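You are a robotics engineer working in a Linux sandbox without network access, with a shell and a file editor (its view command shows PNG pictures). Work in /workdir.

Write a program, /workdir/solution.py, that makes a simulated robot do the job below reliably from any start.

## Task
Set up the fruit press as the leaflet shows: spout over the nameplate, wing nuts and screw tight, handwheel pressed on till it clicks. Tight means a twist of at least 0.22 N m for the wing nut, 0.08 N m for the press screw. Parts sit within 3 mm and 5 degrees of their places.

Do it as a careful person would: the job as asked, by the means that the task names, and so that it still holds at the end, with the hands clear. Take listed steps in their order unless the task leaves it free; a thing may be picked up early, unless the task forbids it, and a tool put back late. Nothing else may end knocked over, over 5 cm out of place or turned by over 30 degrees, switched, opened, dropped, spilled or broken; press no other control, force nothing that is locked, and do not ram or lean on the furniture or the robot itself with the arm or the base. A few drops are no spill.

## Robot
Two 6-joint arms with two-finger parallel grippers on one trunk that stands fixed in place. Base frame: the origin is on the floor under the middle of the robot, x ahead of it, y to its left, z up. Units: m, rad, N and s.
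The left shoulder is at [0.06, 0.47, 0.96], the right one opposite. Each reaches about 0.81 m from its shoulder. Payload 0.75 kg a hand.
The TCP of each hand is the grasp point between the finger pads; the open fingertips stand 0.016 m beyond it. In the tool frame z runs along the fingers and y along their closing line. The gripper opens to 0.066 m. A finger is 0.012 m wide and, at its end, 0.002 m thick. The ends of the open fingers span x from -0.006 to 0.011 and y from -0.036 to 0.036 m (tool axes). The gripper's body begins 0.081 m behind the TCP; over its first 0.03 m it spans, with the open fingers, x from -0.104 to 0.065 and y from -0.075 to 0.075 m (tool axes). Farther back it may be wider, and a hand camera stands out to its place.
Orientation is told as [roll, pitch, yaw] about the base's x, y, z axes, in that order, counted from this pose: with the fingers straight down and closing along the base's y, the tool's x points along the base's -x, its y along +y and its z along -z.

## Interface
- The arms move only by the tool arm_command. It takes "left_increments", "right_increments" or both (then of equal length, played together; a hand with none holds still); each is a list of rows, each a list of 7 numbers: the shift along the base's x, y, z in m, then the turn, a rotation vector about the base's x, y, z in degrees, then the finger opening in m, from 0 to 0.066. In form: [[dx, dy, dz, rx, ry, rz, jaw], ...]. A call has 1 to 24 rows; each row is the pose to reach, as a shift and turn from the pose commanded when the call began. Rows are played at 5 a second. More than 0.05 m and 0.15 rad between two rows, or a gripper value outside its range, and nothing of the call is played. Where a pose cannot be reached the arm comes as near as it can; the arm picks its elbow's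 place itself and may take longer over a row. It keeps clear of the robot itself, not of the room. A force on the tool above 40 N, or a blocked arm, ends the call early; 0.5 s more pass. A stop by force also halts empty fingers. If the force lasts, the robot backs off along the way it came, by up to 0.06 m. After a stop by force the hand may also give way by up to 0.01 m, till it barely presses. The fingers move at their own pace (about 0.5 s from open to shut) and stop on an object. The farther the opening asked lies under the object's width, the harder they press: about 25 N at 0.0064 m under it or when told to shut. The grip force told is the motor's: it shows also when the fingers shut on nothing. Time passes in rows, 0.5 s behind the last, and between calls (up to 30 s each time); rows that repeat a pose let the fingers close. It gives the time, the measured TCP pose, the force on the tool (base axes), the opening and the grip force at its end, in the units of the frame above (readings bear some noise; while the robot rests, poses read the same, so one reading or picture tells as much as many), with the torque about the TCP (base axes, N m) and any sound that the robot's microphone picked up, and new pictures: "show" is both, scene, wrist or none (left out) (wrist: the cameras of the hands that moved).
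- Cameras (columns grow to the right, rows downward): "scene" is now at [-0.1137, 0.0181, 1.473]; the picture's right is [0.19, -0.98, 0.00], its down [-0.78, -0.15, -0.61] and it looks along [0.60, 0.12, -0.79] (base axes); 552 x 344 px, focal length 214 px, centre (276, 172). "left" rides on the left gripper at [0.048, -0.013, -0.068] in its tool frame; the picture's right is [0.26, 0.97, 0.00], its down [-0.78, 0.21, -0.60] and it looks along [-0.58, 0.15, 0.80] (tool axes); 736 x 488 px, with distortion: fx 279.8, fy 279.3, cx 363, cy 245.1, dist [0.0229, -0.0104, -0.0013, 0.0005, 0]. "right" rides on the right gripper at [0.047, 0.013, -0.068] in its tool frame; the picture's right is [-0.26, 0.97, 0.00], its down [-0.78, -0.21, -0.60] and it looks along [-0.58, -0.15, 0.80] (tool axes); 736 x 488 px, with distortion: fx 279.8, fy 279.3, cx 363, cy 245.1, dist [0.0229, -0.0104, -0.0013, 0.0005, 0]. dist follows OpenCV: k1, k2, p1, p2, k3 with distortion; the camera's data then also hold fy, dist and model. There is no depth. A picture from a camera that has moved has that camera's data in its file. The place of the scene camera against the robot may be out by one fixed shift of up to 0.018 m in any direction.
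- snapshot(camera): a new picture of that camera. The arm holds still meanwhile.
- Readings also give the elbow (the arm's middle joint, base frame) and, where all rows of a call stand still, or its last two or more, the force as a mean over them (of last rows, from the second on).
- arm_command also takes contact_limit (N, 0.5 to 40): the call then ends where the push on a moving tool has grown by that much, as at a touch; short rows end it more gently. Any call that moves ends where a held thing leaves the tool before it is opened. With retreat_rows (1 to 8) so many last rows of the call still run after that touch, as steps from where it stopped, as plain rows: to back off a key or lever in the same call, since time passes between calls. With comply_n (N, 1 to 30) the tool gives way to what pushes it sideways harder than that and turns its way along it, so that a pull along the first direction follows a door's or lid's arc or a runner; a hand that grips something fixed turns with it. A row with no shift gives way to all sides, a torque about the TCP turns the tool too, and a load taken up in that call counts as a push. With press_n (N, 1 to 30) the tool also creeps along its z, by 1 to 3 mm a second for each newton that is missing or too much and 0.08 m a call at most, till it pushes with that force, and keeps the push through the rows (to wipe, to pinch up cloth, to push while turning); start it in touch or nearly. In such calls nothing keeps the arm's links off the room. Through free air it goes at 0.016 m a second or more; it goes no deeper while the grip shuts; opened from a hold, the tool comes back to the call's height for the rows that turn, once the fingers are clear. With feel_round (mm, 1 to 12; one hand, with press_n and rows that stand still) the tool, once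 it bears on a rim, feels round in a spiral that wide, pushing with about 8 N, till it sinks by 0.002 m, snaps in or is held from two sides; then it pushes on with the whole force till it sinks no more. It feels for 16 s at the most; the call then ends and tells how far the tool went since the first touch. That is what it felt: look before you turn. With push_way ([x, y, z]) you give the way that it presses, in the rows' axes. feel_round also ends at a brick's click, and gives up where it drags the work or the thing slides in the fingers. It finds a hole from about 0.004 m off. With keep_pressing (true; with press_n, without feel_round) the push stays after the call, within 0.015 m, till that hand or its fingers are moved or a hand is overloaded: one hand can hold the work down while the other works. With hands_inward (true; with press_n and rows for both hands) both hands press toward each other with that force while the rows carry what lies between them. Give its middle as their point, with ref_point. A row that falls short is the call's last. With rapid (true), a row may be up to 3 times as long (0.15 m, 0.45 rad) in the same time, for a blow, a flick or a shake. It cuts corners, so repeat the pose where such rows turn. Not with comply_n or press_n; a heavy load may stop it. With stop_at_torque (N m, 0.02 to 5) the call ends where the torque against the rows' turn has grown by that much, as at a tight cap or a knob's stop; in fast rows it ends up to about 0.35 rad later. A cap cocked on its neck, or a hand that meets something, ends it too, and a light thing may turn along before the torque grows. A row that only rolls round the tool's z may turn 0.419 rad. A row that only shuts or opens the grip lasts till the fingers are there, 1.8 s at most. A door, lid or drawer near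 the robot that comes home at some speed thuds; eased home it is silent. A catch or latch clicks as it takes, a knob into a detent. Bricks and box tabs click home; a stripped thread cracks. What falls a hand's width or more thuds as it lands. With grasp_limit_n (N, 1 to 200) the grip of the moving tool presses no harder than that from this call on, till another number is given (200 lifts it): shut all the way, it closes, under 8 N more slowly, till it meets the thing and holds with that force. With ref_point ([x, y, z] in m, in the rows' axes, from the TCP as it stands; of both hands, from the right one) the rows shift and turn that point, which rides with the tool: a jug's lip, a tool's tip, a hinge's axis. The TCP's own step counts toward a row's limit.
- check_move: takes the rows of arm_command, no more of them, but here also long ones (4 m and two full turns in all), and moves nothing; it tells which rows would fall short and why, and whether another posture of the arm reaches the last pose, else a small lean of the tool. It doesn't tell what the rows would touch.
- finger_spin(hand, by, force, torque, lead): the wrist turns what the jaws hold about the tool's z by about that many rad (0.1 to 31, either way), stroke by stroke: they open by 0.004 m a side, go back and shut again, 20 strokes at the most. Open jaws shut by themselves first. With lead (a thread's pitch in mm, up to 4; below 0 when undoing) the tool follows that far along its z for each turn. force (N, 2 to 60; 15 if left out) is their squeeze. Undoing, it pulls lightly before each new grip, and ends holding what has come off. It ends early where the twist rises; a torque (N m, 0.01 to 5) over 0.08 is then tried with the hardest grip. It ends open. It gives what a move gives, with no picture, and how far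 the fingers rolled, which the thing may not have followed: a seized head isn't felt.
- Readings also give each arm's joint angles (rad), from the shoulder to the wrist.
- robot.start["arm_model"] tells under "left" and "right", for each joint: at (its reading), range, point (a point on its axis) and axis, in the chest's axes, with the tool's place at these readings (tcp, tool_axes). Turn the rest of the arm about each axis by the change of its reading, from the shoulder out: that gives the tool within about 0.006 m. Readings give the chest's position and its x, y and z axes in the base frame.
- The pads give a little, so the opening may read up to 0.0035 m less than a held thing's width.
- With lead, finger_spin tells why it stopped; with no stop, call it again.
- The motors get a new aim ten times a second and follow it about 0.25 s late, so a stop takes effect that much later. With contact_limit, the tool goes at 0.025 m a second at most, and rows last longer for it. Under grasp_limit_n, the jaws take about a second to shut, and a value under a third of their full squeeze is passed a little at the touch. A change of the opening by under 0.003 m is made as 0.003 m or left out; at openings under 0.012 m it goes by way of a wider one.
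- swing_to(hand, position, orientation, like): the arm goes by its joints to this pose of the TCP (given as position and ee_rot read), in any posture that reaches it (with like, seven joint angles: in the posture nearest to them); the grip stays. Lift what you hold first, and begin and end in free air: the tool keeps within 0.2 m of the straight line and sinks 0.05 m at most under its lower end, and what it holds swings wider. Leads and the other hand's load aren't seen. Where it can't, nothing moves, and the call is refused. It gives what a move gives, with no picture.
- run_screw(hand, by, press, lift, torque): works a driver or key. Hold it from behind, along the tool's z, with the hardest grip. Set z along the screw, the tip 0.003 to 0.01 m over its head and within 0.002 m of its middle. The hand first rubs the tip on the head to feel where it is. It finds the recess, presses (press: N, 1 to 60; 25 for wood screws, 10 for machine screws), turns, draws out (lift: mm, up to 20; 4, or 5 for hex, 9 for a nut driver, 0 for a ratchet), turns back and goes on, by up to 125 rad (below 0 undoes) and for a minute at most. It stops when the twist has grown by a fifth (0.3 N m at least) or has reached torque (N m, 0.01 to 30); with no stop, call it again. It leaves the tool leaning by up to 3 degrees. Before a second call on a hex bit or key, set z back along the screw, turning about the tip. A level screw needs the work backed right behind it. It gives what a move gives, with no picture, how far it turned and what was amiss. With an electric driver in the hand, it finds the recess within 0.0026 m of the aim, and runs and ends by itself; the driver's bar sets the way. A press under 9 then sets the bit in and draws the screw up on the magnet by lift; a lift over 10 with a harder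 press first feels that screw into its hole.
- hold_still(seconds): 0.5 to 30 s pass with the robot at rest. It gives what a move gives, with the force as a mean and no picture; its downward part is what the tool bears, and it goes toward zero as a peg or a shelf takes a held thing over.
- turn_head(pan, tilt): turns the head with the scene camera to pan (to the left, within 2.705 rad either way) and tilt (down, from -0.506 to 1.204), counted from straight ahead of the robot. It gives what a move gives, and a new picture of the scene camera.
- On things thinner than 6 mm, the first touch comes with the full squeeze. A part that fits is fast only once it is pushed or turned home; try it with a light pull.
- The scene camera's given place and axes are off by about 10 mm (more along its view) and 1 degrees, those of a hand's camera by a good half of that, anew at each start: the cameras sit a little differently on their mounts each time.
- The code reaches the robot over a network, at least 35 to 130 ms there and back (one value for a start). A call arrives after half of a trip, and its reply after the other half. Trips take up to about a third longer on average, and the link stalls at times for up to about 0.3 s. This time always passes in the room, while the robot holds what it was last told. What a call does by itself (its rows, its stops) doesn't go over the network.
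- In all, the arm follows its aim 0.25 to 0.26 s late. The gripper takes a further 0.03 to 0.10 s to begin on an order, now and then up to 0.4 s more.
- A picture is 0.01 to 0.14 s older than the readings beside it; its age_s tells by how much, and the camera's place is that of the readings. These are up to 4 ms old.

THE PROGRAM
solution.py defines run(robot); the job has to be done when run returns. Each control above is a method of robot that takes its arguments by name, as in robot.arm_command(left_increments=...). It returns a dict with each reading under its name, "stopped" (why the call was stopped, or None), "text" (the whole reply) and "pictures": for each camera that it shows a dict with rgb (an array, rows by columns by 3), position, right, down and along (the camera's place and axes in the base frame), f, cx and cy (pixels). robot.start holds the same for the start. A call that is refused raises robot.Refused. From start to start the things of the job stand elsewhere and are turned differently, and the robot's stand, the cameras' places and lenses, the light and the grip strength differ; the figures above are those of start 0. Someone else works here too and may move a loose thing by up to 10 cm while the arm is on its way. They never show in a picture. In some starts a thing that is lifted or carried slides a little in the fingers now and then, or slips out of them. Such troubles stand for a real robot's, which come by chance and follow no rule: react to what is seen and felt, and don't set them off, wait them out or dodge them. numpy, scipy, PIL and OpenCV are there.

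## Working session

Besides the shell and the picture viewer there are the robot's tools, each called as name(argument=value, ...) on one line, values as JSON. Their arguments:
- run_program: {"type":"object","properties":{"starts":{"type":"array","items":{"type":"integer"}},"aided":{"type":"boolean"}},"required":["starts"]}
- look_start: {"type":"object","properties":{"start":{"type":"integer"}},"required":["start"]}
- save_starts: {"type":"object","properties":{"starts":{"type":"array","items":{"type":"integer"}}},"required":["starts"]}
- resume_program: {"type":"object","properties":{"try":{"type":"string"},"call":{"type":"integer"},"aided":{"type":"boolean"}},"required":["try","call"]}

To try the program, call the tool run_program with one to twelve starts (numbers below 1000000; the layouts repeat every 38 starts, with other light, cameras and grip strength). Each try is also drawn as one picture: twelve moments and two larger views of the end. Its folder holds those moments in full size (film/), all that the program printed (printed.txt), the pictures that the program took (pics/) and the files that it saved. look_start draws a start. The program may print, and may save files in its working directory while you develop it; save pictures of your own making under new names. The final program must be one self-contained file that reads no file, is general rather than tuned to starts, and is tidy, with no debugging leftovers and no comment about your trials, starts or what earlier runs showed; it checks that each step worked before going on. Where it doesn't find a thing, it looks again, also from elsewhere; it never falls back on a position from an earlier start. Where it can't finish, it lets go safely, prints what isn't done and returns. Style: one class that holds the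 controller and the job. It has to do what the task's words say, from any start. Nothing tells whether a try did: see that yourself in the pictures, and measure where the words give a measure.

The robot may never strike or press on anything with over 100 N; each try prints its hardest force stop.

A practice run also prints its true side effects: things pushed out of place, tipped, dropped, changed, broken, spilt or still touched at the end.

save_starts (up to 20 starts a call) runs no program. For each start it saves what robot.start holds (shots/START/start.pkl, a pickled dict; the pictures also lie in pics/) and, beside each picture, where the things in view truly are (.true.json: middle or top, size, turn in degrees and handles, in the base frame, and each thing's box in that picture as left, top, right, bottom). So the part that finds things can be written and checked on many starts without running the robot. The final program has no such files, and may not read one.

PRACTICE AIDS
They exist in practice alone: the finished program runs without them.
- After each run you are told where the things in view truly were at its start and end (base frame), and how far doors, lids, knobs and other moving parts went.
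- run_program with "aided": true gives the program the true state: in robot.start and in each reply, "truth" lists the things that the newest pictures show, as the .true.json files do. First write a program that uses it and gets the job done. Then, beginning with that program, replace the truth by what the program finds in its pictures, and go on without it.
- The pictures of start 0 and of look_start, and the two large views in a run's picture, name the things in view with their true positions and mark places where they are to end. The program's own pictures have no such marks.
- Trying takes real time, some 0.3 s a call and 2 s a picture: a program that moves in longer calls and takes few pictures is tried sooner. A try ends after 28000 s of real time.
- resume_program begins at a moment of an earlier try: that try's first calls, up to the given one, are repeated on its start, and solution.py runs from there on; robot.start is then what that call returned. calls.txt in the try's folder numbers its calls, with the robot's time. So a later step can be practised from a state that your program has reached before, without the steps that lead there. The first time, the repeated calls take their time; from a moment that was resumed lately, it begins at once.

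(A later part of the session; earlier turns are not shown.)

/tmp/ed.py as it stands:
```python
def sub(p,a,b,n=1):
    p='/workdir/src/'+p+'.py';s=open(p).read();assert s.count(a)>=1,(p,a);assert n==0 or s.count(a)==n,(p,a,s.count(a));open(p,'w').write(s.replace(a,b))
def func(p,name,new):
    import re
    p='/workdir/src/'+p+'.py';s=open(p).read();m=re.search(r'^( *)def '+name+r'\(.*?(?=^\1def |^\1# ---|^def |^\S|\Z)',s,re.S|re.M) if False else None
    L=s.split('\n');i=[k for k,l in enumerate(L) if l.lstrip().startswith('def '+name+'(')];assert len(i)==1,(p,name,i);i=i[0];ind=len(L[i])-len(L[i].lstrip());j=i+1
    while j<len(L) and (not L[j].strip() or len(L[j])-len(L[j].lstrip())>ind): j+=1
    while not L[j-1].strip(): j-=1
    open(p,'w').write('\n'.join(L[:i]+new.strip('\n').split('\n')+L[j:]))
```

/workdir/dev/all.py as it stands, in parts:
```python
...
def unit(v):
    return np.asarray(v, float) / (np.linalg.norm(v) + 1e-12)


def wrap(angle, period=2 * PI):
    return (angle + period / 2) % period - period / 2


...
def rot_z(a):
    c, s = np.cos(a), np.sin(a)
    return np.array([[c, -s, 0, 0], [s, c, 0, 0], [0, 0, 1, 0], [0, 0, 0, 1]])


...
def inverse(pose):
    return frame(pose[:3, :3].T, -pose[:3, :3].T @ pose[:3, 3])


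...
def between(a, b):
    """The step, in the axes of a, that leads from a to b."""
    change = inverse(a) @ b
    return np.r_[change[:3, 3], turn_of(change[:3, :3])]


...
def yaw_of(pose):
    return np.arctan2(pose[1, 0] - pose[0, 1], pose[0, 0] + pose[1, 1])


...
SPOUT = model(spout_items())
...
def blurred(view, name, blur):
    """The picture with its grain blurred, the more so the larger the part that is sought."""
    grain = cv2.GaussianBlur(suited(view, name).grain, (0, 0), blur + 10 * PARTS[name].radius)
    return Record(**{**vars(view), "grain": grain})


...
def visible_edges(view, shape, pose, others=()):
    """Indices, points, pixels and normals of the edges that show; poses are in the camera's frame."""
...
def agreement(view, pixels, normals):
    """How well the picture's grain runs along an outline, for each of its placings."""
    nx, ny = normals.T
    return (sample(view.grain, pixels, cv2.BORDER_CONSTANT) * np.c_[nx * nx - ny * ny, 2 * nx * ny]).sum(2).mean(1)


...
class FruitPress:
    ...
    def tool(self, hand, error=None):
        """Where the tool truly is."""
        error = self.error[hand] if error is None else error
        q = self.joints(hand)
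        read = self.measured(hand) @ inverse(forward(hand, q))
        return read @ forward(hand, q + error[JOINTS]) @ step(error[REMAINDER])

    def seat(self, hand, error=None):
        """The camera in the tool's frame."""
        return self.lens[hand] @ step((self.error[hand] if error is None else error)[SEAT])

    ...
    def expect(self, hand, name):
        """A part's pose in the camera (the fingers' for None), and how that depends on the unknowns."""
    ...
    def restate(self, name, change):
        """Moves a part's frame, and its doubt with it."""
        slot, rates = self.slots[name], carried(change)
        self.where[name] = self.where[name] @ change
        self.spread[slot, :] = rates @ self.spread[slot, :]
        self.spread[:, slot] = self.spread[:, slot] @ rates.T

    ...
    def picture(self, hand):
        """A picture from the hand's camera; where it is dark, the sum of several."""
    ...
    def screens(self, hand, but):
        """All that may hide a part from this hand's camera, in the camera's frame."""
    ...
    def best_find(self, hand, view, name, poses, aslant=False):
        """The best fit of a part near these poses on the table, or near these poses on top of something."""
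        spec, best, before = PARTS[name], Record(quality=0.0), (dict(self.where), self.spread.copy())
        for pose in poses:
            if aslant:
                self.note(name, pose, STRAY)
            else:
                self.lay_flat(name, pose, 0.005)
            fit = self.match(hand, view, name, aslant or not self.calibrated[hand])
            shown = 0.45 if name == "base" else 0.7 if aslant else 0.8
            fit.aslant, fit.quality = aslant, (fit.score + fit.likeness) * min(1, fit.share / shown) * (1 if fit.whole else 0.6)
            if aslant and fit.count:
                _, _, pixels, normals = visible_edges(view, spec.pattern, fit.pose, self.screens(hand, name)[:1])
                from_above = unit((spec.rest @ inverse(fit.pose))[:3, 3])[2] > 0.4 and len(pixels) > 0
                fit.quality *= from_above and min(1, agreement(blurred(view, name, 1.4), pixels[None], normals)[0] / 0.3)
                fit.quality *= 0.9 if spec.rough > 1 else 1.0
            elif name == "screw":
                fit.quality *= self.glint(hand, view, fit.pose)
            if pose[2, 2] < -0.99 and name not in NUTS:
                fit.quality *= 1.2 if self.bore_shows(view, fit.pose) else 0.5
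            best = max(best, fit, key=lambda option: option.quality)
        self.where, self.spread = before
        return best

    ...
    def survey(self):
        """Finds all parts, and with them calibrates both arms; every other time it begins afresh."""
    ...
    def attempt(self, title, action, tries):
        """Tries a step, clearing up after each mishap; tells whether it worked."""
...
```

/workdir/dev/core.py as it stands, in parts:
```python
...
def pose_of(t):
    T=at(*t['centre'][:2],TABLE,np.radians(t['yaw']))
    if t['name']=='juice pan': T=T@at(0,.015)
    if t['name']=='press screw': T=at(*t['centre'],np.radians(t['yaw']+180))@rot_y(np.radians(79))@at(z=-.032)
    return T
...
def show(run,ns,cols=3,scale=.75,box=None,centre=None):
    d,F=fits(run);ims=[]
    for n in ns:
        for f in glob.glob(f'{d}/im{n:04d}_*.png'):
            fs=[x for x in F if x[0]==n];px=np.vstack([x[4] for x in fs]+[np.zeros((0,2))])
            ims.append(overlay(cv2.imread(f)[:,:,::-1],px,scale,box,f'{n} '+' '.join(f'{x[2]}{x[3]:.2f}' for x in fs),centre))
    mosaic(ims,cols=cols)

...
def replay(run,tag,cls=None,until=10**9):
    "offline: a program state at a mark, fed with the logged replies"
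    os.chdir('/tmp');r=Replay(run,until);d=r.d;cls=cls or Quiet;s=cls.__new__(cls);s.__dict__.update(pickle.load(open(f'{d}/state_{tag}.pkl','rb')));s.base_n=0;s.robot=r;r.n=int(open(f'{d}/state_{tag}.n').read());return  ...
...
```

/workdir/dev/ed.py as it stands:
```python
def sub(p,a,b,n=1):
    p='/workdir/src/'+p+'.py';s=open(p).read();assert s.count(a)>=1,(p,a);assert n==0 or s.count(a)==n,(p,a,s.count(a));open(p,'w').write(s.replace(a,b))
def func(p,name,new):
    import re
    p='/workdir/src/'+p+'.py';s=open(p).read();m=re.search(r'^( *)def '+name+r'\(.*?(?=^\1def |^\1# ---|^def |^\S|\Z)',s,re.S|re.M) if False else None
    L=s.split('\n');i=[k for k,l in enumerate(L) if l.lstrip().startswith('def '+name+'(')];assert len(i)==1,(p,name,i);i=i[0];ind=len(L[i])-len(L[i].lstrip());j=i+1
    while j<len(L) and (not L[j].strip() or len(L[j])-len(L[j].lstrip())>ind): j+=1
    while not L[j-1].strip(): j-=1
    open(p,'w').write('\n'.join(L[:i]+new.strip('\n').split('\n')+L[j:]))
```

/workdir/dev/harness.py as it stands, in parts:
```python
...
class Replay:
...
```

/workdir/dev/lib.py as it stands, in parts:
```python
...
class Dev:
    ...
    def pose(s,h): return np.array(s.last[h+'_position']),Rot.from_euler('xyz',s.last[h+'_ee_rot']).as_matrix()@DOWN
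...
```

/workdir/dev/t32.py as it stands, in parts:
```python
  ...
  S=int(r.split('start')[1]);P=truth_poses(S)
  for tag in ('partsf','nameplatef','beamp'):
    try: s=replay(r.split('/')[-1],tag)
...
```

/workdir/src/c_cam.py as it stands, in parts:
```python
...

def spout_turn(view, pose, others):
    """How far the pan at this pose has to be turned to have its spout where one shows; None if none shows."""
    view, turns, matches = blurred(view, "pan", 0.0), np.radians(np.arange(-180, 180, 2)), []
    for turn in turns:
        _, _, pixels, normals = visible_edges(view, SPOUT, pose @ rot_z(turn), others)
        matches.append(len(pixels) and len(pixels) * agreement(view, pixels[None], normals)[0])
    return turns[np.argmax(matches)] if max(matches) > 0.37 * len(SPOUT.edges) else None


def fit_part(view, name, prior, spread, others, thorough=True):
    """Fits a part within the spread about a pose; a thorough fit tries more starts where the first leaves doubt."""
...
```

```bash
cd /workdir; cat src/b_parts.py | sed -n 60,197p; cat src/d_const.py
```

```text
                 + ring(20.5, 35.5, 40) + lathe([(5, 35.5), (5, 39.5), (3, 45.8)], 2) + ring(3, 45.8, 8))


def block_shape():
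    return model(lathe([(24.7, 0), (24.7, 23.6)], 8) + ring(24.7, 23.6, 50) + underside(ring(24.7, 0, 50) + ring(5.3, 0, 20))
                 + lathe([(14, 23.6), (14, 26.1)], 0) + ring(14, 26.1, 40))


def beam_shape():
    corners = [(-118.1, -15.9), (118.1, -15.9), (118.1, 15.9), (-118.1, 15.9)]
    items = box((-118.1, 118.1), (-15.9, 15.9), (0, 15.8))
    items += outline([(*c, 15.8) for c in corners], (44, 10)) + outline([(*c, 0) for c in corners], (16, 4))
    items += lathe([(14.25, 15.8), (14.25, 23.6)], 2) + ring(14.25, 23.6, 30) + ring(6.4, 23.6, 20)
    return model(items + ring(4.6, 15.8, 16, at(0.1)) + ring(4.6, 15.8, 16, at(-0.1)))


def nut_shape():
    items = lathe([(9.35, 0), (9.35, 10.6)], 4) + ring(9.35, 10.6, 24) + ring(4.2, 10.6, 16) + ring(9.35, 0, 16)
    items += underside(ring(4.2, 0, 16))
    wing = [(10.4, 1.5), (20.2, 13.3), (18.9, 17.9), (15.5, 19.7), (6.7, 10.6)]
    for s in (-1, 1):
        items += solid([(s * x, y, z) for x, z in wing for y in (-1.9, 1.9)])
        for y in (-1.9, 1.9):
            items += outline([(s * x, y, z) for x, z in wing], (5, 2, 2, 4, 0))
        for x, z in wing[1:3]:
            items += line((s * x, -1.9, z), (s * x, 1.9, z), 2)
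    return model(items)


def screw_shape():
    hexagon = [(14.4 * np.sin(a), 14.4 * np.cos(a)) for a in np.arange(6) * PI / 3]
    items = lathe([(4.75, 0), (4.75, 18)], 8) + ring(4.4, 0, 10) + lathe([(5.65, 18), (5.65, 38.8)], 8)
    items += lathe([(4.8, 52.7), (4.8, 62), (3.65, 64.6)], 0) + flank(4.8, 52.7, 4.8, 62, 6) + ring(3.65, 64.6, 10)
    items += solid([(*c, z) for c in hexagon for z in (38.8, 52.7)])
    for z in (38.8, 52.7):
        items += outline([(*c, z) for c in hexagon], (6,))
    return model(items + [item for c in hexagon for item in line((*c, 38.8), (*c, 52.7), 6)])


def wheel_shape():
    items = tube(20.7, 27.9, 3.4, 14.8) + ring(27.9, 14.8, 50) + ring(20.7, 14.8, 40) + flank(27.9, 3.4, 27.9, 14.8, 5)
    items += lathe([(11.8, 0), (11.8, 18.4)], 2) + lathe([(11.8, 18.4), (9, 20)], 0) + ring(11.8, 18.4, 24)
    return model(items + underside(ring(27.9, 3.4, 50) + ring(20.7, 3.4, 40) + ring(12.1, 0, 24) + ring(5.5, 0, 20)))


def holder_shape():
    corners = [(-24.9, -24.9), (24.9, -24.9), (24.9, 24.9), (-24.9, 24.9)]
    items = box((-25, 25), (-25, 25), (0, 50)) + outline([(*c, 50) for c in corners], (14,)) + ring(7.4, 50, 20)
    return model(items + [item for c in corners for item in line((*c, 0), (*c, 50), 10)])


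def grasp(height, past, openings, side=0.0, turn=0.0, skew=0.0, drawback=0.0, rest=EYE, leans=range(-48, 67, 6)):
    """A way to hold a part, at all leans of the tool.  The spot held lies at this height and so far to the side, and
    the tips go past it; there is an opening to take and one to let go.  With a skew the part turns into line as the
    fingers shut.  A drawback keeps the grasp for want of a better one."""
    spot = apply(rest @ rot_z(turn), np.array([0, side, height]) * MM)
    return [Record(opening=openings[0] * MM, release=openings[1] * MM, drawback=drawback, lean=abs(lean), skewed=bool(skew),
                   **{key: inverse(rest) @ pointing(spot, turn + angle, lean) @ at(-0.001, 0, (past - 17) * MM)
                      for key, angle in (("pose", skew), ("hold", 0.0))})
            for lean in np.radians(leans)]


def righting(height, past, openings):
    """Ways to hold a toppled part along its x axis, from all round."""
    return [way for turn in (PI / 2, -PI / 2) for way in grasp(height, past, openings, 0, turn, 0, RIGHTING, EYE, range(-180, 180, 6))]


def tipped(shape, tilt):
    """How a shape lies on a table at the origin when it is tipped so far about its x axis."""
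    corners = apply(rot_x(tilt), shape.corners)
    return at(0, -(corners[:, 1].min() + corners[:, 1].max()) / 2, -corners[:, 2].min()) @ rot_x(tilt)


def part(shape, tint, sure, period=0.0, seat=0.0, entry=0.0, grasps=(), proud=0.0, rough=1, rest=EYE, falls=(), pattern=None):
    """The tint is brightness, redness and yellowness beside the table; a fit of the sure quality leaves no doubt.
    A part looks the same after a turn by its period (0: after any).  Its seat is its height on the press, its entry
    the way down to that, and it may stay so proud when let go.  Its rest is how it lies on a table at the origin;
    after a fall it may be tipped by one of some angles.  A pattern may show better than the shape in a blurred picture."""
    flat = apply(rest, shape.corners)[:, :2]
    flat = flat[ConvexHull(flat).vertices]
    rim = np.vstack([np.linspace(a, b, int(np.linalg.norm(b - a) / 0.015) + 1, False)
                     for a, b in zip(flat, np.roll(flat, -1, 0))])
    return Record(shape=shape, tint=np.array(tint), sure=sure, period=period, seat=seat * MM, entry=entry * MM,
                  grasps=grasps, proud=proud * MM, rough=rough, rest=rest, area=ConvexHull(flat).volume,
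                  radius=np.linalg.norm(flat, axis=1).max(), height=apply(rest, shape.corners)[:, 2].max(),
                  footprint=apply(inverse(rest), np.c_[rim, np.zeros(len(rim))]), pattern=pattern or shape,
                  falls=[tipped(shape, tilt) for tilt in np.radians(falls)])


def choices(name, drawback=RIGHTING):
    """The hands and grasps for a part that have less than this drawback."""
    return [(hand, index) for hand in HANDS for index, way in enumerate(PARTS[name].grasps) if way.drawback < drawback]


def aloft(name, pose):
    """Whether a part at this pose is clear of the table."""
    return apply(pose, PARTS[name].shape.corners)[:, 2].min() > TABLE + 0.02


def nearest_rest(name, pose):
    return min([PARTS[name].rest] + PARTS[name].falls, key=lambda rest: abs(tilt_of(rest) - tilt_of(pose)))


def level(name, pose):
    return abs(tilt_of(pose) - tilt_of(nearest_rest(name, pose))) < 0.1


def toppled(name, pose):
    return nearest_rest(name, pose) is not PARTS[name].rest


SPOUT = model(spout_items())
LYING = at(z=0.0108) @ rot_y(np.radians(79)) @ at(z=-0.032)
NUT_GRASPS = grasp(6, 4.5, (36, 30)) + grasp(13, 8, (58, 52), turn=PI / 2, drawback=1.0) + righting(13, 5, (58, 52))
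NUT_GRASPS += [way for skew in (-0.45, 0.45) for way in grasp(6, 4.5, (46, 36), skew=skew, drawback=1.2)]
SCREW_GRASPS = [way for turn in (0, PI) for skew in (0, -0.6, 0.6)
                for way in grasp(45.8, 6, (46 + 25 * abs(skew), 40), 0, turn, skew, 2 * abs(skew), LYING)]
PAN_GRASPS = [way for turn in np.radians(np.arange(-150, 151, 15)) if abs(wrap(turn - PI / 4, PI / 2)) > 0.1
              for side, way_round in ((67.4, 0), (-67.4, PI)) for way in grasp(16, 8, (20, 14), side, turn + way_round)[::2]]
BEAM_GRASPS = grasp(9, 6, (50, 42)) + grasp(9, 6, (40, 40), drawback=0.3)
BEAM_GRASPS += [way for turn in np.radians([45, 70, 90, 110, 135]) for way in grasp(19, 2.5, (42, 38), 0, turn, drawback=0.9)[8:]]
BASKET_GRASPS = grasp(58, 12, (26, 18), 47.5) + grasp(58, 12, (26, 18), -47.5)
BLOCK_GRASPS = grasp(14, 8, (66, 60)) + righting(12, 6, (66, 66))
WHEEL_GRASPS = grasp(8, 6, (66, 66)) + righting(9.5, 6, (66, 66))
PARTS = {
    "base": part(base_shape(), (0.08, 0.09, 0.085), 1.48, PI),
    "pan": part(pan_shape(), (0.43, 0.005, 0.016), 1.38, 2 * PI, 29.6, 13, PAN_GRASPS),
    "basket": part(basket_shape(), (-0.2, 0.05, 0.07), 1.22, 0, 33.1, 11, BASKET_GRASPS, pattern=basket_pattern()),
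    "plate": part(plate_shape(), (0.2, 0.06, 0.095), 1.4, 0, 76.5, 30, grasp(25, 7, (58, 50))),
    "block": part(block_shape(), (-0.35, 0.14, 0.05), 1.6, 0, 112, 12, BLOCK_GRASPS, falls=(90, 180)),
    "beam": part(beam_shape(), (-0.35, 0.28, 0.045), 1.65, PI, 149.7, 37, BEAM_GRASPS),
    "holder": part(holder_shape(), (0.25, 0.04, 0.078), 1.6, PI / 2),
    "bag": part(bag_shape(), (0.3, 0.02, 0.06), 1.52, 0, 33.1, 70, grasp(51, 6, (42, 30)), 7, rough=3),
    "wheel": part(wheel_shape(), (-0.5, 0.27, 0.04), 1.6, 0, 194.3, 14, WHEEL_GRASPS, 2.5, falls=(90, 180)),
    "nut1": part(nut_shape(), (-0.6, 0.1, 0.15), 1.38, PI, 165.5, 21, NUT_GRASPS, 7.7, falls=(90, 180)),
    "nut2": part(nut_shape(), (-0.6, 0.1, 0.15), 1.38, PI, 165.5, 21, NUT_GRASPS, 7.7, falls=(90, 180)),
    "screw": part(screw_shape(), (-0.1, 0.007, 0.009), 1.0, 2 * PI, 141.6, 35, SCREW_GRASPS, 9.4, rest=LYING),
}
# ---------------------------------------------------------------- the job

ORDER = ("pan", "basket", "bag", "plate", "block", "beam", "nut1", "nut2", "screw", "wheel")
# The parts that have play in their places.
FREE = ORDER[:5]
# What a part is centred on: the mate, the height on it, and how far that counts against the base's middle.
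MATES = {"bag": ("basket", 0.03, 0.3), "plate": ("basket", 0.06, 0.0), "block": ("plate", 0.04, 0.3),
         "screw": ("beam", 0.0236, 1.0), "wheel": ("screw", 0.058, 1.0)}
NUT_THREAD = Record(pitch=0.00125, torque=0.4, creep=0.35, flats=PI, turn=0.0, height=0.002, floor=0.02)
THREADS = {"nut1": NUT_THREAD, "nut2": NUT_THREAD,
           "screw": Record(pitch=0.0015, torque=0.22, creep=0.15, flats=PI / 3, turn=PI / 6, height=0.041, floor=0.0266)}
NUTS, STUDS = ("nut1", "nut2"), (-0.1, 0.1)
# Each part in all the ways it may stand on the base, as a cloud of points.
BUILT = {name: np.vstack([apply(at(stud, 0, PARTS[name].seat, yaw), PARTS[name].shape.cloud)
                          for stud in (STUDS if name in NUTS else [0])
                          for yaw in {"pan": (0, PI), "nut1": (0, PI / 2)}.get(name, [0])]) for name in ORDER}
PARKED = {hand: pointing((0.3, SHOULDER[hand][1], 1.08), 0.0, 0.2) for hand in HANDS}
OVERVIEW = ((0.34, 0.11, 0.1), (0.43, 0.13, 0.2), (0.25, 0.13, 0.0), (0.26, 0.4, 0.0), (0.34, 0.42, 0.1), (0.42, 0.4, 0.2))
SIDESTEPS = [at(0.035 * np.cos(a), 0.035 * np.sin(a), z) for a in np.arange(6) * PI / 3 for z in (0.02, 0.12)]
PLATFORM = (0.19, 0.838)
UPRIGHT_REACH = 0.562
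EMPTY = 0.0015
CELL = 0.005
PERCH_STEP = 0.004
LEANS = [step([0, 0, 0, 0.11 * k * np.cos(a), 0.11 * k * np.sin(a), 0]) for k in range(7) for a in around(max(6 * k, 1))]
SEARCH_STEP = 0.003
SEARCH_GRID = np.mgrid[0.17:0.8:SEARCH_STEP, -0.75:0.75:SEARCH_STEP]
# An arm's unknowns: its joints' offsets, the camera's seat, and a remainder that passes.
JOINTS, SEAT, REMAINDER = slice(0, 6), slice(6, 12), slice(12, 18)
ARM_DOUBT = np.array([22, 16, 16, 45, 30, 36, 3, 3, 7, 6, 6, 6, 1, 1, 1, 3, 3, 3]) * 0.001
HOLD_DOUBT = np.array([0.0015, 0.0012, 0.0015, 0.04, 0.06, 0.04])
STRAY = np.array([0.006, 0.006, 0.006, 0.1, 0.1, 0.15])
CLOSE = np.array([0.0005, 0.0005, 0.001, 0.015, 0.015, 0.01])
FINE = np.array([0.0007, 0.0007, 0.003, 0.015, 0.015, 0.008])
FAIR = np.array([0.0015, 0.0015, 0.004, 0.025, 0.025, 0.025])
LOOSE = np.array([0.0018, 0.0018, 0.002, 0.035, 0.035, 0.1])
```

```bash
cd /workdir; cat two.sh dev/two.sh 2>/dev/null; cat > dev/t62.py <<'E'
from core import *
import core
rows=[]
class C(Quiet):
    verbose=False
    def match(s,hand,view,name,*a):
        f=super().match(hand,view,name,*a)
        if name=='pan' and f.score>.4:
            v=blurred(view,'pan',0.);sc=s.screens(hand,name);eye=inverse(f.pose)[:3,3]
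            _,_,px,nr=visible_edges(v,SPOUT,f.pose,sc);here=len(px) and agreement(v,px[None],nr)[0]
            m=[]
            for t in np.radians(np.arange(-180,180,2)):
                _,_,p2,n2=visible_edges(v,SPOUT,f.pose@rot_z(t),sc[:1]);m.append(len(p2) and len(p2)*agreement(v,p2[None],n2)[0]/len(SPOUT.edges))
            m=np.array(m);far=np.abs(np.arange(-180,180,2))>16
            T=[t for t in s.reading.get('truth') or [] if t['name']=='juice pan']
            err=np.degrees(wrap(yaw_of(s.tool(hand)@s.seat(hand)@f.pose)-np.radians(T[0]['yaw']))) if T else np.nan
            print(s.robot.d[-12:],s.robot.n,'sc %.2f n %d el %.0f d %.2f vis %.2f here %.2f near %.2f far %.2f at %d err %.0f'%(f.score,f.count,np.degrees(np.arcsin(unit(eye)[2])),np.linalg.norm(eye),len(px)/len(SPOUT.edges),here,m[~far].max(),m[far].max(),np.arange(-180,180,2)[far][m[far].argmax()],err),f.whole,flush=True)
        return f
os.chdir('/tmp')
for d in sorted(glob.glob('/workdir/runs/054_*'))[int(sys.argv[1])::2]:
    run=os.path.basename(d)
    if not os.path.exists(d+'/state_nameplatef.pkl'): continue
    try: C(Replay(run)).survey()
    except End: pass
    try:
        s=replay(run,'nameplatef',C);s.attempt('put on the pan',functools.partial(s.put_on,'pan'),6);s.attempt('put on the basket',functools.partial(s.put_on,'basket'),6)
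    except End: pass
E
cd dev; (OMP_NUM_THREADS=1 timeout 550 python3 t62.py 0 > /tmp/a0.txt 2>&1 &  OMP_NUM_THREADS=1 timeout 550 python3 t62.py 1 > /tmp/a1.txt 2>&1; wait); cat /tmp/a0.txt /tmp/a1.txt > /tmp/a.txt; wc -l /tmp/a.txt; grep -v " sc " /tmp/a.txt | head
```

```text
export OMP_NUM_THREADS=1 OPENBLAS_NUM_THREADS=1; cd /workdir/dev; (python3 $1 0 $2 > /tmp/o1 2>&1 & python3 $1 1 $2 >/tmp/o2 2>&1; wait); cat /tmp/o1 /tmp/o2
225 /tmp/a.txt
put on the basket: the basket does not sit in its place
put on the pan: the press is not where it was
put on the pan: the pan is not held as it should be
put on the pan: the pan does not go into its place
put on the pan: the pan does not sit in its place
```

```bash
cd /workdir; echo "not whole or wrong:"; grep " sc " /tmp/a.txt | awk '$NF=="False" || ($(NF-1)>4 || $(NF-1)<-4)' | awk '{print}' | cut -c4-140 | sort -k12,12 | head -100; python3 - <<'E'
import numpy as np
R=[l.split() for l in open('/tmp/a.txt') if ' sc ' in l]
ok=[r for r in R if r[-1]=='True' and r[-2]!='nan' and abs(float(r[-2]))<5]
A=np.array([[float(r[i]) for i in (7,9,11,13,15,17)] for r in ok]);print(len(A));print(np.percentile(A,[0,2,10,50,90,100],axis=0).round(2))
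E
```

```text
not whole or wrong:
_start366 12 sc 0.86 n 84 el 49 d 0.49 vis 0.00 here 0.00 near 0.00 far 0.02 at 98 err -0 False
_start366 17 sc 0.91 n 131 el 46 d 0.52 vis 0.00 here 0.00 near 0.00 far 0.00 at -70 err -0 False
_start366 211 sc 0.81 n 69 el 57 d 0.17 vis 0.00 here 0.00 near 0.19 far 0.20 at -52 err 0 False
_start366 227 sc 0.72 n 63 el 63 d 0.20 vis 0.00 here 0.00 near 0.21 far 0.23 at 22 err 0 False
_start366 25 sc 0.99 n 17 el 30 d 0.75 vis 0.00 here 0.00 near 0.00 far 0.00 at -128 err -0 False
_start387 10 sc 0.93 n 106 el 43 d 0.55 vis 0.00 here 0.00 near 0.00 far 0.00 at -118 err 1 False
_start387 159 sc 0.83 n 41 el 73 d 0.19 vis 0.00 here 0.00 near 0.04 far 0.20 at -66 err 0 False
_start387 162 sc 0.96 n 30 el 72 d 0.17 vis 0.00 here 0.00 near 0.03 far 0.30 at -66 err 0 False
_start387 17 sc 0.93 n 41 el 44 d 0.54 vis 0.00 here 0.00 near 0.00 far 0.01 at -166 err -0 False
_start392 214 sc 0.90 n 30 el 57 d 0.16 vis 0.00 here 0.00 near 0.00 far 0.34 at 120 err -0 False
_start392 219 sc 0.77 n 41 el 53 d 0.15 vis 0.00 here 0.00 near 0.00 far 0.21 at 106 err -0 False
_start392 243 sc 0.75 n 24 el 61 d 0.18 vis 0.00 here 0.00 near 0.00 far 0.25 at -170 err -0 False
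_start392 245 sc 0.78 n 85 el 63 d 0.20 vis 0.00 here 0.00 near 0.00 far 0.26 at 176 err 0 False
_start392 254 sc 0.86 n 78 el 63 d 0.19 vis 0.00 here 0.00 near 0.00 far 0.24 at 176 err 0 False
_start392 278 sc 0.86 n 52 el 74 d 0.19 vis 0.00 here 0.00 near 0.03 far 0.25 at -82 err 0 False
_start393 177 sc 0.84 n 40 el 72 d 0.18 vis 0.00 here 0.00 near 0.04 far 0.17 at -50 err 0 False
_start393 180 sc 0.90 n 31 el 70 d 0.16 vis 0.00 here 0.00 near 0.03 far 0.23 at -62 err 0 False
_start393 197 sc 0.89 n 48 el 73 d 0.19 vis 0.00 here 0.00 near 0.06 far 0.21 at -50 err 0 False
_start393 21 sc 0.86 n 70 el 37 d 0.62 vis 0.00 here 0.00 near 0.00 far 0.00 at -138 err -1 False
_start393 8 sc 0.89 n 148 el 47 d 0.52 vis 0.00 here 0.00 near 0.00 far 0.00 at -116 err 0 False
_start394 10 sc 0.84 n 122 el 47 d 0.53 vis 0.00 here 0.00 near 0.00 far 0.00 at 18 err 1 False
_start394 177 sc 0.84 n 46 el 74 d 0.18 vis 0.00 here 0.00 near 0.03 far 0.23 at -66 err 0 False
_start394 180 sc 0.83 n 36 el 72 d 0.16 vis 0.00 here 0.00 near 0.04 far 0.19 at -50 err 0 False
_start394 200 sc 0.88 n 44 el 75 d 0.20 vis 0.00 here 0.00 near 0.06 far 0.32 at -80 err 0 False
_start395 12 sc 0.87 n 105 el 41 d 0.58 vis 0.00 here 0.00 near 0.00 far 0.04 at -170 err -0 False
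_start395 17 sc 0.93 n 87 el 39 d 0.60 vis 0.00 here 0.00 near 0.00 far 0.01 at 146 err -0 False
_start395 21 sc 0.88 n 110 el 35 d 0.66 vis 0.00 here 0.00 near 0.00 far 0.01 at 140 err -0 False
_start395 265 sc 0.96 n 29 el 75 d 0.19 vis 0.00 here 0.00 near 0.03 far 0.30 at -52 err -0 False
_start395 268 sc 0.96 n 25 el 73 d 0.17 vis 0.00 here 0.00 near 0.07 far 0.28 at -50 err -0 False
_start395 282 sc 0.86 n 47 el 76 d 0.20 vis 0.00 here 0.00 near 0.11 far 0.13 at -62 err -0 False
_start396 4 sc 0.92 n 123 el 45 d 0.52 vis 0.00 here 0.00 near 0.00 far 0.01 at 80 err 67 False
_start396 4 sc 0.93 n 124 el 45 d 0.52 vis 0.00 here 0.00 near 0.00 far 0.00 at 82 err 66 False
_start397 156 sc 0.77 n 69 el 59 d 0.14 vis 0.00 here 0.00 near 0.00 far 0.08 at 46 err 92 False
_start397 17 sc 0.95 n 76 el 34 d 0.67 vis 0.00 here 0.00 near 0.00 far 0.24 at 94 err -0 False
_start397 19 sc 1.00 n 59 el 34 d 0.67 vis 0.00 here 0.00 near 0.00 far 0.02 at -156 err -0 False
_start397 227 sc 0.91 n 73 el 60 d 0.14 vis 0.00 here 0.00 near 0.00 far 0.08 at 62 err 90 False
_start397 280 sc 0.90 n 115 el 61 d 0.16 vis 0.00 here 0.00 near 0.00 far 0.07 at -90 err 90 False
_start397 345 sc 0.97 n 123 el 66 d 0.17 vis 0.00 here 0.00 near 0.00 far 0.01 at -174 err -0 False
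_start397 347 sc 0.95 n 120 el 64 d 0.16 vis 0.00 here 0.00 near 0.00 far 0.00 at -50 err -0 False
_start397 370 sc 0.97 n 107 el 63 d 0.16 vis 0.00 here 0.00 near 0.00 far 0.01 at 46 err -0 False
_start398 122 sc 0.75 n 59 el 71 d 0.19 vis 0.00 here 0.00 near 0.06 far 0.24 at -82 err -0 False
_start398 125 sc 0.84 n 49 el 69 d 0.17 vis 0.00 here 0.00 near 0.06 far 0.25 at -54 err -0 False
_start398 17 sc 0.92 n 90 el 37 d 0.63 vis 0.00 here 0.00 near 0.00 far 0.01 at 104 err 0 False
_start398 4 sc 0.86 n 165 el 48 d 0.50 vis 0.00 here 0.00 near 0.00 far 0.01 at -42 err 10 False
_start398 4 sc 0.88 n 168 el 48 d 0.50 vis 0.00 here 0.00 near 0.00 far 0.01 at -32 err 2 False
_start399 198 sc 0.84 n 45 el 73 d 0.18 vis 0.00 here 0.00 near 0.03 far 0.21 at -54 err -0 False
_start399 201 sc 0.91 n 43 el 71 d 0.17 vis 0.00 here 0.00 near 0.05 far 0.20 at -52 err -0 False
_start399 218 sc 0.86 n 54 el 74 d 0.20 vis 0.00 here 0.00 near 0.10 far 0.23 at -64 err 0 False
_start399 8 sc 0.83 n 170 el 46 d 0.52 vis 0.00 here 0.00 near 0.00 far 0.00 at -36 err 1 False
_start400 8 sc 0.89 n 93 el 42 d 0.56 vis 0.00 here 0.00 near 0.00 far 0.00 at -156 err 0 False
_start401 130 sc 0.97 n 68 el 60 d 0.14 vis 0.00 here 0.00 near 0.00 far 0.00 at 132 err 1 False
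_start401 167 sc 0.85 n 81 el 46 d 0.35 vis 0.00 here 0.00 near 0.00 far 0.00 at -110 err 1 False
_start401 17 sc 0.92 n 128 el 33 d 0.67 vis 0.00 here 0.00 near 0.00 far 0.07 at 142 err 1 False
_start401 4 sc 0.84 n 185 el 47 d 0.52 vis 0.00 here 0.00 near 0.00 far 0.00 at -52 err 37 False
_start401 4 sc 0.90 n 190 el 47 d 0.52 vis 0.00 here 0.00 near 0.00 far 0.00 at 18 err -1 False
_start401 8 sc 0.99 n 78 el 44 d 0.54 vis 0.00 here 0.00 near 0.00 far 0.00 at -82 err -1 False
_start387 180 sc 0.94 n 44 el 75 d 0.20 vis 0.02 here 0.90 near 0.04 far 0.31 at -78 err 0 False
_start387 141 sc 0.97 n 164 el 55 d 0.18 vis 0.05 here 0.20 near 0.02 far 0.02 at -128 err 0 False
_start401 160 sc 0.96 n 101 el 64 d 0.17 vis 0.07 here 0.71 near 0.05 far 0.03 at 22 err 1 False
_start397 225 sc 0.89 n 121 el 64 d 0.17 vis 0.09 here -0.08 near 0.00 far 0.06 at -90 err 90 False
_start398 140 sc 0.85 n 61 el 72 d 0.21 vis 0.09 here 0.85 near 0.11 far 0.25 at -82 err -0 False
_start401 128 sc 0.93 n 117 el 65 d 0.17 vis 0.09 here 0.75 near 0.07 far 0.01 at 22 err 1 False
_start397 154 sc 0.79 n 127 el 64 d 0.17 vis 0.11 here -0.08 near 0.00 far 0.11 at -92 err 92 False
_start397 189 sc 0.84 n 113 el 64 d 0.16 vis 0.16 here -0.05 near 0.00 far 0.00 at -100 err 90 False
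_start366 208 sc 0.82 n 84 el 60 d 0.19 vis 0.18 here 0.33 near 0.26 far 0.17 at -54 err 0 False
_start392 196 sc 0.91 n 127 el 57 d 0.17 vis 0.18 here 0.61 near 0.11 far 0.00 at 62 err -0 False
_start397 154 sc 0.65 n 131 el 64 d 0.17 vis 0.18 here -0.06 near -0.01 far 0.12 at -108 err 108 False
_start397 430 sc 0.92 n 56 el 70 d 0.17 vis 0.18 here 0.84 near 0.13 far 0.16 at 116 err 0 False
_start394 17 sc 1.00 n 12 el 43 d 0.55 vis 0.21 here 0.68 near 0.15 far 0.05 at 18 err 0 False
_start396 182 sc 0.91 n 85 el 64 d 0.18 vis 0.21 here 0.88 near 0.19 far 0.24 at 134 err 1 False
_start396 203 sc 0.86 n 61 el 66 d 0.20 vis 0.21 here 0.85 near 0.18 far 0.23 at -166 err 1 False
_start397 30 sc 0.85 n 80 el 14 d 0.48 vis 0.21 here 0.51 near 0.41 far 0.38 at 20 err 108 True
_start400 183 sc 0.92 n 171 el 57 d 0.18 vis 0.21 here 0.74 near 0.16 far 0.01 at -126 err 0 False
_start397 221 sc 0.78 n 177 el 58 d 0.18 vis 0.27 here -0.22 near -0.05 far 0.26 at -90 err 90 False
_start398 105 sc 0.90 n 178 el 57 d 0.18 vis 0.27 here 0.68 near 0.18 far 0.01 at -22 err -0 False
_start401 19 sc 0.94 n 36 el 33 d 0.66 vis 0.27 here 0.32 near 0.12 far 0.04 at 18 err 1 False
_start387 113 sc 0.96 n 166 el 51 d 0.16 vis 0.29 here 0.76 near 0.22 far 0.11 at 22 err 1 False
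_start397 410 sc 0.96 n 182 el 58 d 0.18 vis 0.30 here 0.77 near 0.23 far 0.11 at -20 err 0 False
_start400 19 sc 0.86 n 142 el 37 d 0.61 vis 0.30 here 0.62 near 0.30 far 0.28 at 18 err 0 False
_start396 163 sc 0.98 n 180 el 59 d 0.17 vis 0.34 here 0.82 near 0.28 far 0.12 at 18 err 1 False
_start394 159 sc 0.97 n 153 el 50 d 0.17 vis 0.36 here 0.88 near 0.32 far 0.09 at -162 err -0 False
_start396 185 sc 0.84 n 76 el 60 d 0.16 vis 0.36 here 0.87 near 0.31 far 0.17 at -166 err 1 False
_start399 146 sc 0.88 n 164 el 50 d 0.17 vis 0.38 here 0.86 near 0.32 far 0.12 at 18 err 1 False
_start393 160 sc 0.96 n 182 el 61 d 0.18 vis 0.39 here 0.76 near 0.30 far 0.10 at 18 err 0 False
_start395 19 sc 0.98 n 22 el 41 d 0.56 vis 0.39 here 0.64 near 0.27 far 0.10 at 20 err -0 False
_start397 426 sc 0.82 n 82 el 73 d 0.19 vis 0.39 here 0.61 near 0.20 far 0.18 at 92 err 0 False
_start387 21 sc 0.91 n 23 el 39 d 0.60 vis 0.41 here 0.57 near 0.28 far 0.21 at 20 err 0 False
_start394 119 sc 0.94 n 171 el 48 d 0.17 vis 0.41 here 0.85 near 0.35 far 0.11 at 18 err 0 False
_start400 203 sc 0.93 n 102 el 65 d 0.17 vis 0.48 here 0.76 near 0.36 far 0.29 at -132 err 0 False
_start366 14 sc 0.90 n 249 el 55 d 0.45 vis 0.52 here 0.57 near 0.30 far 0.06 at -18 err -0 False
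_start397 195 sc 0.69 n 193 el 53 d 0.16 vis 0.59 here -0.08 near -0.04 far 0.19 at -90 err 90 False
_start397 195 sc 0.69 n 194 el 52 d 0.16 vis 0.59 here -0.08 near -0.04 far 0.19 at -90 err 90 False
_start398 8 sc 0.82 n 115 el 44 d 0.54 vis 0.62 here 0.29 near 0.18 far 0.02 at 18 err 0 False
_start397 330 sc 0.47 n 127 el 70 d 0.16 vis 0.66 here -0.20 near -0.12 far 0.23 at -108 err 107 False
_start397 286 sc 0.53 n 112 el 59 d 0.14 vis 0.80 here -0.02 near 0.02 far 0.08 at -116 err 90 False
_start397 286 sc 0.53 n 113 el 59 d 0.14 vis 0.80 here -0.02 near 0.02 far 0.07 at -118 err 90 False
_start397 193 sc 0.67 n 245 el 58 d 0.18 vis 0.96 here -0.08 near -0.06 far 0.20 at -90 err 90 False
_start397 193 sc 0.67 n 245 el 58 d 0.18 vis 0.96 here -0.08 near -0.06 far 0.22 at -90 err 90 False
_start397 284 sc 0.60 n 165 el 65 d 0.17 vis 0.98 here -0.05 near -0.03 far 0.00 at -68 err 90 False
_start397 284 sc 0.61 n 165 el 65 d 0.17 vis 0.98 here -0.06 near -0.03 far 0.00 at -68 err 91 False
120
[[ 2.800e+01  1.500e-01  4.500e-01  4.100e-01  3.700e-01 -3.000e-02]
 [ 3.214e+01  1.500e-01  4.600e-01  4.300e-01  3.800e-01  6.000e-02]
 [ 4.100e+01  1.700e-01  5.500e-01  5.000e-01  4.200e-01  1.000e-01]
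 [ 5.200e+01  4.400e-01  9.600e-01  6.700e-01  5.800e-01  1.800e-01]
 [ 6.210e+01  5.500e-01  1.000e+00  8.200e-01  7.900e-01  2.400e-01]
 [ 7.300e+01  7.100e-01  1.000e+00  8.700e-01  8.500e-01  4.200e-01]]
```

```bash
cd /workdir; cat > /tmp/e.py <<'E'
import sys;sys.path.insert(0,'/workdir/dev')
from ed import *
func('c_cam','spout_turn','''def spout_match(view, pose, others):
    """How much of the spout of a pan at this pose is in view, and how well that matches the picture."""
    _, _, pixels, normals = visible_edges(view, SPOUT, pose, others)
    return len(pixels) / len(SPOUT.edges), len(pixels) and agreement(view, pixels[None], normals)[0]


def spout_turn(view, pose, others):
    """How far the pan at this pose has to be turned to have its spout where one shows; None if none shows."""
    turns = np.radians(np.arange(-180, 180, 2))
    matches = [np.prod(spout_match(view, pose @ rot_z(turn), others)) for turn in turns]
    return turns[np.argmax(matches)] if max(matches) > 0.37 and unit(inverse(pose)[:3, 3])[2] > 0.4 else None
''')
func('e_ctl','match','''    def match(self, hand, view, name, thorough=True, guessed=False):
        """Fits a part near where it is thought to be.  The pan's round wall fits at any turn, so the fit is whole only
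        with its spout; that is sought all round if the turn is only guessed, or if it is not where it should show."""
        for _ in range(2):
            expected, screens = self.expect(hand, name), self.screens(hand, name)
            fit = fit_part(view, name, expected.pose, expected.spread, screens, thorough)
            fit.expected, fit.whole = expected, name != "pan"
            if fit.whole or fit.score < 0.4:
                break
            soft = blurred(view, name, 0.0)
            (share, likeness), turn = spout_match(soft, fit.pose, screens), spout_turn(soft, fit.pose, screens[:1])
            absent = share > 0.1 and likeness < 0.1
            fit.whole = turn is not None and abs(turn) < 0.05
            if fit.whole or turn is None or not (absent or guessed or abs(turn) < 0.3):
                fit.score *= not absent
                break
            self.log('SPOUT', np.degrees(turn))
            self.restate(name, rot_z(between(expected.pose, fit.pose)[5] + turn))
            self.spread[self.slots[name], self.slots[name]][5, 5] += 0.04**2
            fit.score = 0.0
        return fit
''')
sub('e_find','self.match(hand, view, name, aslant or not self.calibrated[hand])','self.match(hand, view, name, aslant or not self.calibrated[hand], True)')
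E
python3 /tmp/e.py; sed -n '/^def spout_match/,/^def fit_part/p' src/c_cam.py; grep -n -A12 "def blurred" src/c_cam.py; grep -v -E "PLAN .* left last|REHEARSE" runs/054_start397/dev.txt | cut -c1-200 | awk '/MARK platep/{f=1} f' | grep -v -E "sight (left|right) (base|pan|basket|bag|plate|beam|nut|screw|wheel|holder)" | head -120
```

```text
def spout_match(view, pose, others):
    """How much of the spout of a pan at this pose is in view, and how well that matches the picture."""
    _, _, pixels, normals = visible_edges(view, SPOUT, pose, others)
    return len(pixels) / len(SPOUT.edges), len(pixels) and agreement(view, pixels[None], normals)[0]


def spout_turn(view, pose, others):
    """How far the pan at this pose has to be turned to have its spout where one shows; None if none shows."""
    turns = np.radians(np.arange(-180, 180, 2))
    matches = [np.prod(spout_match(view, pose @ rot_z(turn), others)) for turn in turns]
    return turns[np.argmax(matches)] if max(matches) > 0.37 and unit(inverse(pose)[:3, 3])[2] > 0.4 else None


def fit_part(view, name, prior, spread, others, thorough=True):
27:def blurred(view, name, blur):
28-    """The picture with its grain blurred, the more so the larger the part that is sought."""
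29-    grain = cv2.GaussianBlur(suited(view, name).grain, (0, 0), blur + 10 * PARTS[name].radius)
30-    return Record(**{**vars(view), "grain": grain})
31-
32-
33-def project(view, points):
34-    depth = np.maximum(points[..., 2], 1e-4)
35-    x, y, k = points[..., 0] / depth, points[..., 1] / depth, view.lens
36-    r = np.minimum(x * x + y * y, 3.0)
37-    gain = 1 + r * (k[0] + r * (k[1] + r * k[4]))
38-    return np.stack([x * gain + 2 * k[2] * x * y + k[3] * (r + 2 * x * x),
39-                     y * gain + k[2] * (r + 2 * y * y) + 2 * k[3] * x * y], -1) * view.focal + view.centre
529 MARK platep 825.8 [([0.8, -0.6, -5.0], 0.839, 0)]
531 sight left block 0.97 106 0.9 True [ 0.1  0.7 -0.6]
533 sight left block 0.99 106 0.8 True [ 0.2  0.3 -0.4]
534 settle True 1 [-0.9 -1.3  9.4  0.1 -0.4  0.1] -> [ 0.5  1.1  0.6  0.1 -0.1  0.2]
538 descend 4 [ 0.9 -0.3 -0.5  0.  -0.2  0. ] [-0.7 -0.6  0.8]
538 settle True 0 [ 0.9 -0.3 -0.5  0.  -0.2  0. ] -> [ 0.9 -0.3 -0.5  0.  -0.2  0. ]
541 hold block 0.98 106 [-0.5  0.1  0.4  0.2 -0.2 -0. ] w 0.0486
542 STOP ['stopped in row 5 (left hand): the held thing left the tool; the commanded pose is now the measured one']
542 TROUBLE put on the block the arm was stopped on its way
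550 search left block 1.98 [0.428 0.379 0.766] (False, np.float64(180.0))
552 sight left block 0.99 71 1.1 True [ 0.9  1.2 -0.1]
554 sight left block 0.97 72 0.4 True [-0.1  0.2  0.2]
557 settle True 3 [ 1.  -0.5  6.3  0.3  0.1  0.2] -> [ 0.5  1.1 -0.7  0.2 -0.1 -0.2]
561 descend 4 [ 0.5 -0.1  0.3 -0.  -0.1 -0.1] [-0.7  0.4  0.5]
561 settle True 0 [ 0.5 -0.1  0.3 -0.  -0.1 -0.1] -> [ 0.5 -0.1  0.3 -0.  -0.1 -0.1]
564 hold block 1.0 70 [-0.1  0.3  0.6  0.9  0.7 -0. ] w 0.0489
567 hold block 0.95 70 [ 0.1 -0.   0.1  0.1 -0.3  0. ] w 0.0489
572 descend 5 [ 0.1  0.2 -0.3 -0.  -0.1 -0.1] [ 0.1 -0.5  1.6]
575 descend 3 [ 0.4 -0.3  0.3 -0.2 -0.1 -0.1] [-3.1  1.9  0.5]
580 search left block 1.32 [0.456 0.427 0.765] (False, np.float64(90.0))
582 search left block 1.29 [0.455 0.404 0.765] (False, np.float64(90.0))
584 search left block 1.08 [0.455 0.427 0.764] (False, np.float64(90.0))
586 search left block 1.3 [0.456 0.404 0.765] (False, np.float64(90.0))
588 search left block 1.26 [0.456 0.404 0.764] (False, np.float64(90.0))
590 search left block 1.11 [0.456 0.427 0.765] (False, np.float64(90.0))
592 search left block 1.35 [0.456 0.403 0.764] (False, np.float64(90.0))
594 search left block 1.42 [0.454 0.403 0.764] (False, np.float64(90.0))
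596 search left block 1.16 [ 0.212 -0.015  0.765] (False, np.float64(90.0))
598 search left block 1.4 [0.455 0.427 0.765] (False, np.float64(90.0))
600 search left block 1.19 [0.455 0.428 0.765] (False, np.float64(90.0))
602 search left block 1.34 [0.455 0.427 0.765] (False, np.float64(90.0))
605 search right block 0.0  0.0
607 search right block 1.04 [ 0.692 -0.053  0.765] (False, np.float64(90.0))
609 search right block 0.79 [ 0.185 -0.205  0.765] (False, np.float64(90.0))
611 search right block 1.26 [ 0.266 -0.599  0.765] (False, np.float64(90.0))
613 search right block 0.69 [ 0.341 -0.595  0.765] (False, np.float64(90.0))
615 search right block 0.7 [ 0.355 -0.592  0.765] (False, np.float64(90.0))
617 search right block 1.14 [ 0.23  -0.618  0.765] (False, np.float64(90.0))
619 search right block 0.89 [ 0.27  -0.637  0.765] (False, np.float64(90.0))
621 search right block 1.24 [ 0.281 -0.592  0.765] (False, np.float64(90.0))
624 search right block 0.61 [ 0.231 -0.067  0.765] (False, np.float64(90.0))
626 search right block 0.64 [0.293 0.514 0.744] (True, np.float64(11.0))
628 search right block 0.0  0.0
631 search left block 1.42 [0.456 0.427 0.765] (False, np.float64(90.0))
633 sight left block 0.49 95 0.8 True [0.3 0.7 0.6]
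635 sight left block 0.46 95 0.4 True [ 0.1 -0.1  0.3]
636 settle True 1 [-1.9 -0.4  8.1  0.1 -0.   0.2] -> [-0.1 -1.  -0.5  0.1  0.   0.2]
640 descend 4 [-0.4 -0.8  0.3  0.   0.1  0.2] [-0.9  1.1  1.4]
640 settle True 0 [-0.4 -0.8  0.3  0.   0.1  0.2] -> [-0.4 -0.8  0.3  0.   0.1  0.2]
643 hold block 0.62 98 [ 0.7 -0.3  1.  -2.9 -1.6  0. ] w 0.0489
645 hold block 0.69 95 [-0.1 -0.6 -0.  -0.1 -0.2 -0.1] w 0.0489
648 descend 3 [-0.8  1.1  0.3  0.1  0.1  0. ] [-3.1  0.4  0.7]
652 descend 4 [-1.  -1.6  0.1 -0.2  0.1 -0.5] [-1.8 -0.3  0.6]
657 search left block 2.17 [0.572 0.374 0.766] (False, np.float64(180.0))
659 sight left block 0.6 85 0.9 True [ 0.7 -0.1  0.7]
661 sight left block 0.62 110 1.6 True [0.4 0.6 0.2]
662 settle True 1 [-0.7 -1.9  8.9 -0.1 -0.2 -3.9] -> [-0.  -1.1  1.3  0.  -0.1 -0.3]
666 descend 4 [ 0.2  0.6  0.3  0.1 -0.1  0.2] [-2.3  1.8  2.8]
666 settle True 0 [ 0.2  0.6  0.3  0.1 -0.1  0.2] -> [ 0.2  0.6  0.3  0.1 -0.1  0.2]
669 hold block 0.85 54 [-0.1 -0.5  0.1  0.7  0.1 -0. ] w 0.0484
672 hold block 0.9 55 [-0.   0.5 -0.3  0.5 -0.4 -0. ] w 0.0484
675 descend 3 [ 0.1  0.6  0.3  0.3  0.2 -0.1] [-3.9  1.7  1.3]
679 descend 4 [ 0.2  0.  -0.6 -0.  -0.1 -0. ] [ 0.  -0.4  0.9]
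684 search left block 1.02 [0.341 0.307 0.765] (False, np.float64(90.0))
686 search left block 1.22 [0.367 0.307 0.765] (False, np.float64(90.0))
688 search left block 1.05 [0.342 0.308 0.765] (False, np.float64(90.0))
690 search left block 0.92 [0.341 0.306 0.765] (False, np.float64(90.0))
692 search left block 1.25 [0.368 0.306 0.765] (False, np.float64(90.0))
694 search left block 1.07 [0.341 0.308 0.765] (False, np.float64(90.0))
696 search left block 1.15 [0.341 0.306 0.765] (False, np.float64(90.0))
698 search left block 0.96 [ 0.694 -0.028  0.765] (False, np.float64(90.0))
700 search left block 1.12 [0.342 0.307 0.765] (False, np.float64(90.0))
702 search left block 1.02 [0.341 0.307 0.765] (False, np.float64(90.0))
704 search left block 0.99 [0.341 0.309 0.765] (False, np.float64(90.0))
706 search left block 0.69 [0.673 0.188 0.74 ] (False, np.float64(0.0))
709 search right block 1.09 [0.695 0.037 0.765] (False, np.float64(90.0))
711 search right block 1.23 [ 0.694 -0.086  0.765] (False, np.float64(90.0))
713 search right block 0.79 [ 0.212 -0.346  0.765] (False, np.float64(90.0))
715 search right block 1.19 [ 0.27  -0.598  0.765] (False, np.float64(90.0))
717 search right block 0.48 [ 0.472 -0.597  0.765] (False, np.float64(90.0))
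719 search right block 0.7 [ 0.371 -0.597  0.765] (False, np.float64(90.0))
721 search right block 0.86 [0.723 0.096 0.765] (False, np.float64(90.0))
723 search right block 0.85 [ 0.691 -0.015  0.764] (False, np.float64(90.0))
726 search left block 0.87 [0.712 0.051 0.74 ] (False, np.float64(0.0))
728 search left block 0.96 [ 0.712 -0.173  0.765] (False, np.float64(90.0))
732 search right block 1.18 [ 0.708 -0.059  0.765] (False, np.float64(90.0))
734 search right block 0.82 [0.71  0.053 0.764] (False, np.float64(90.0))
734 TROUBLE put on the block not found: block
743 search left block 0.97 [0.342 0.307 0.765] (False, np.float64(90.0))
745 search left block 1.26 [0.368 0.307 0.765] (False, np.float64(90.0))
747 search left block 1.06 [0.342 0.308 0.765] (False, np.float64(90.0))
749 search left block 0.94 [0.342 0.307 0.765] (False, np.float64(90.0))
751 search left block 1.29 [0.368 0.306 0.765] (False, np.float64(90.0))
753 search left block 1.07 [0.342 0.308 0.765] (False, np.float64(90.0))
755 search left block 1.03 [0.343 0.307 0.765] (False, np.float64(90.0))
757 search left block 0.98 [0.342 0.307 0.765] (False, np.float64(90.0))
759 search left block 1.17 [0.342 0.307 0.765] (False, np.float64(90.0))
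761 search left block 1.06 [0.341 0.308 0.765] (False, np.float64(90.0))
763 search left block 1.05 [0.342 0.307 0.765] (False, np.float64(90.0))
765 search left block 0.0  0.0
768 search right block 1.07 [ 0.7   -0.056  0.765] (False, np.float64(90.0))
770 search right block 1.34 [ 0.697 -0.057  0.765] (False, np.float64(90.0))
772 search right block 1.28 [ 0.213 -0.163  0.765] (False, np.float64(90.0))
774 search right block 0.91 [ 0.151 -0.541  0.765] (False, np.float64(90.0))
776 search right block 0.51 [ 0.329 -0.603  0.765] (False, np.float64(90.0))
778 search right block 0.47 [ 0.506 -0.599  0.765] (False, np.float64(90.0))
780 search right block 0.49 [ 0.235 -0.176  0.765] (False, np.float64(90.0))
782 search right block 0.43 [ 0.19  -0.042  0.74 ] (False, np.float64(0.0))
784 search right block 0.71 [0.234 0.228 0.738] (True, np.float64(10.0))
786 search right block 0.48 [ 0.234 -0.597  0.765] (False, np.float64(90.0))
787 STOP ["right hand out of reach, approached as far as the arm can: row 2 (row 2: the arm would meet the robot's body; "]
787 TROUBLE put on the block the arm was stopped on its way
796 search left block 0.97 [0.693 0.186 0.765] (False, np.float64(90.0))
798 search left block 1.25 [0.367 0.307 0.765] (False, np.float64(90.0))
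800 search left block 1.05 [0.342 0.308 0.765] (False, np.float64(90.0))
803 search right block 0.52 [ 0.23  -0.207  0.765] (False, np.float64(90.0))
805 search right block 0.45 [ 0.19  -0.044  0.74 ] (False, np.float64(0.0))
807 search right block 0.81 [0.234 0.228 0.738] (True, np.float64(9.0))
810 search left block 0.89 [0.691 0.053 0.765] (False, np.float64(90.0))
812 search left block 0.77 [ 0.792 -0.051  0.764] (False, np.float64(90.0))
```

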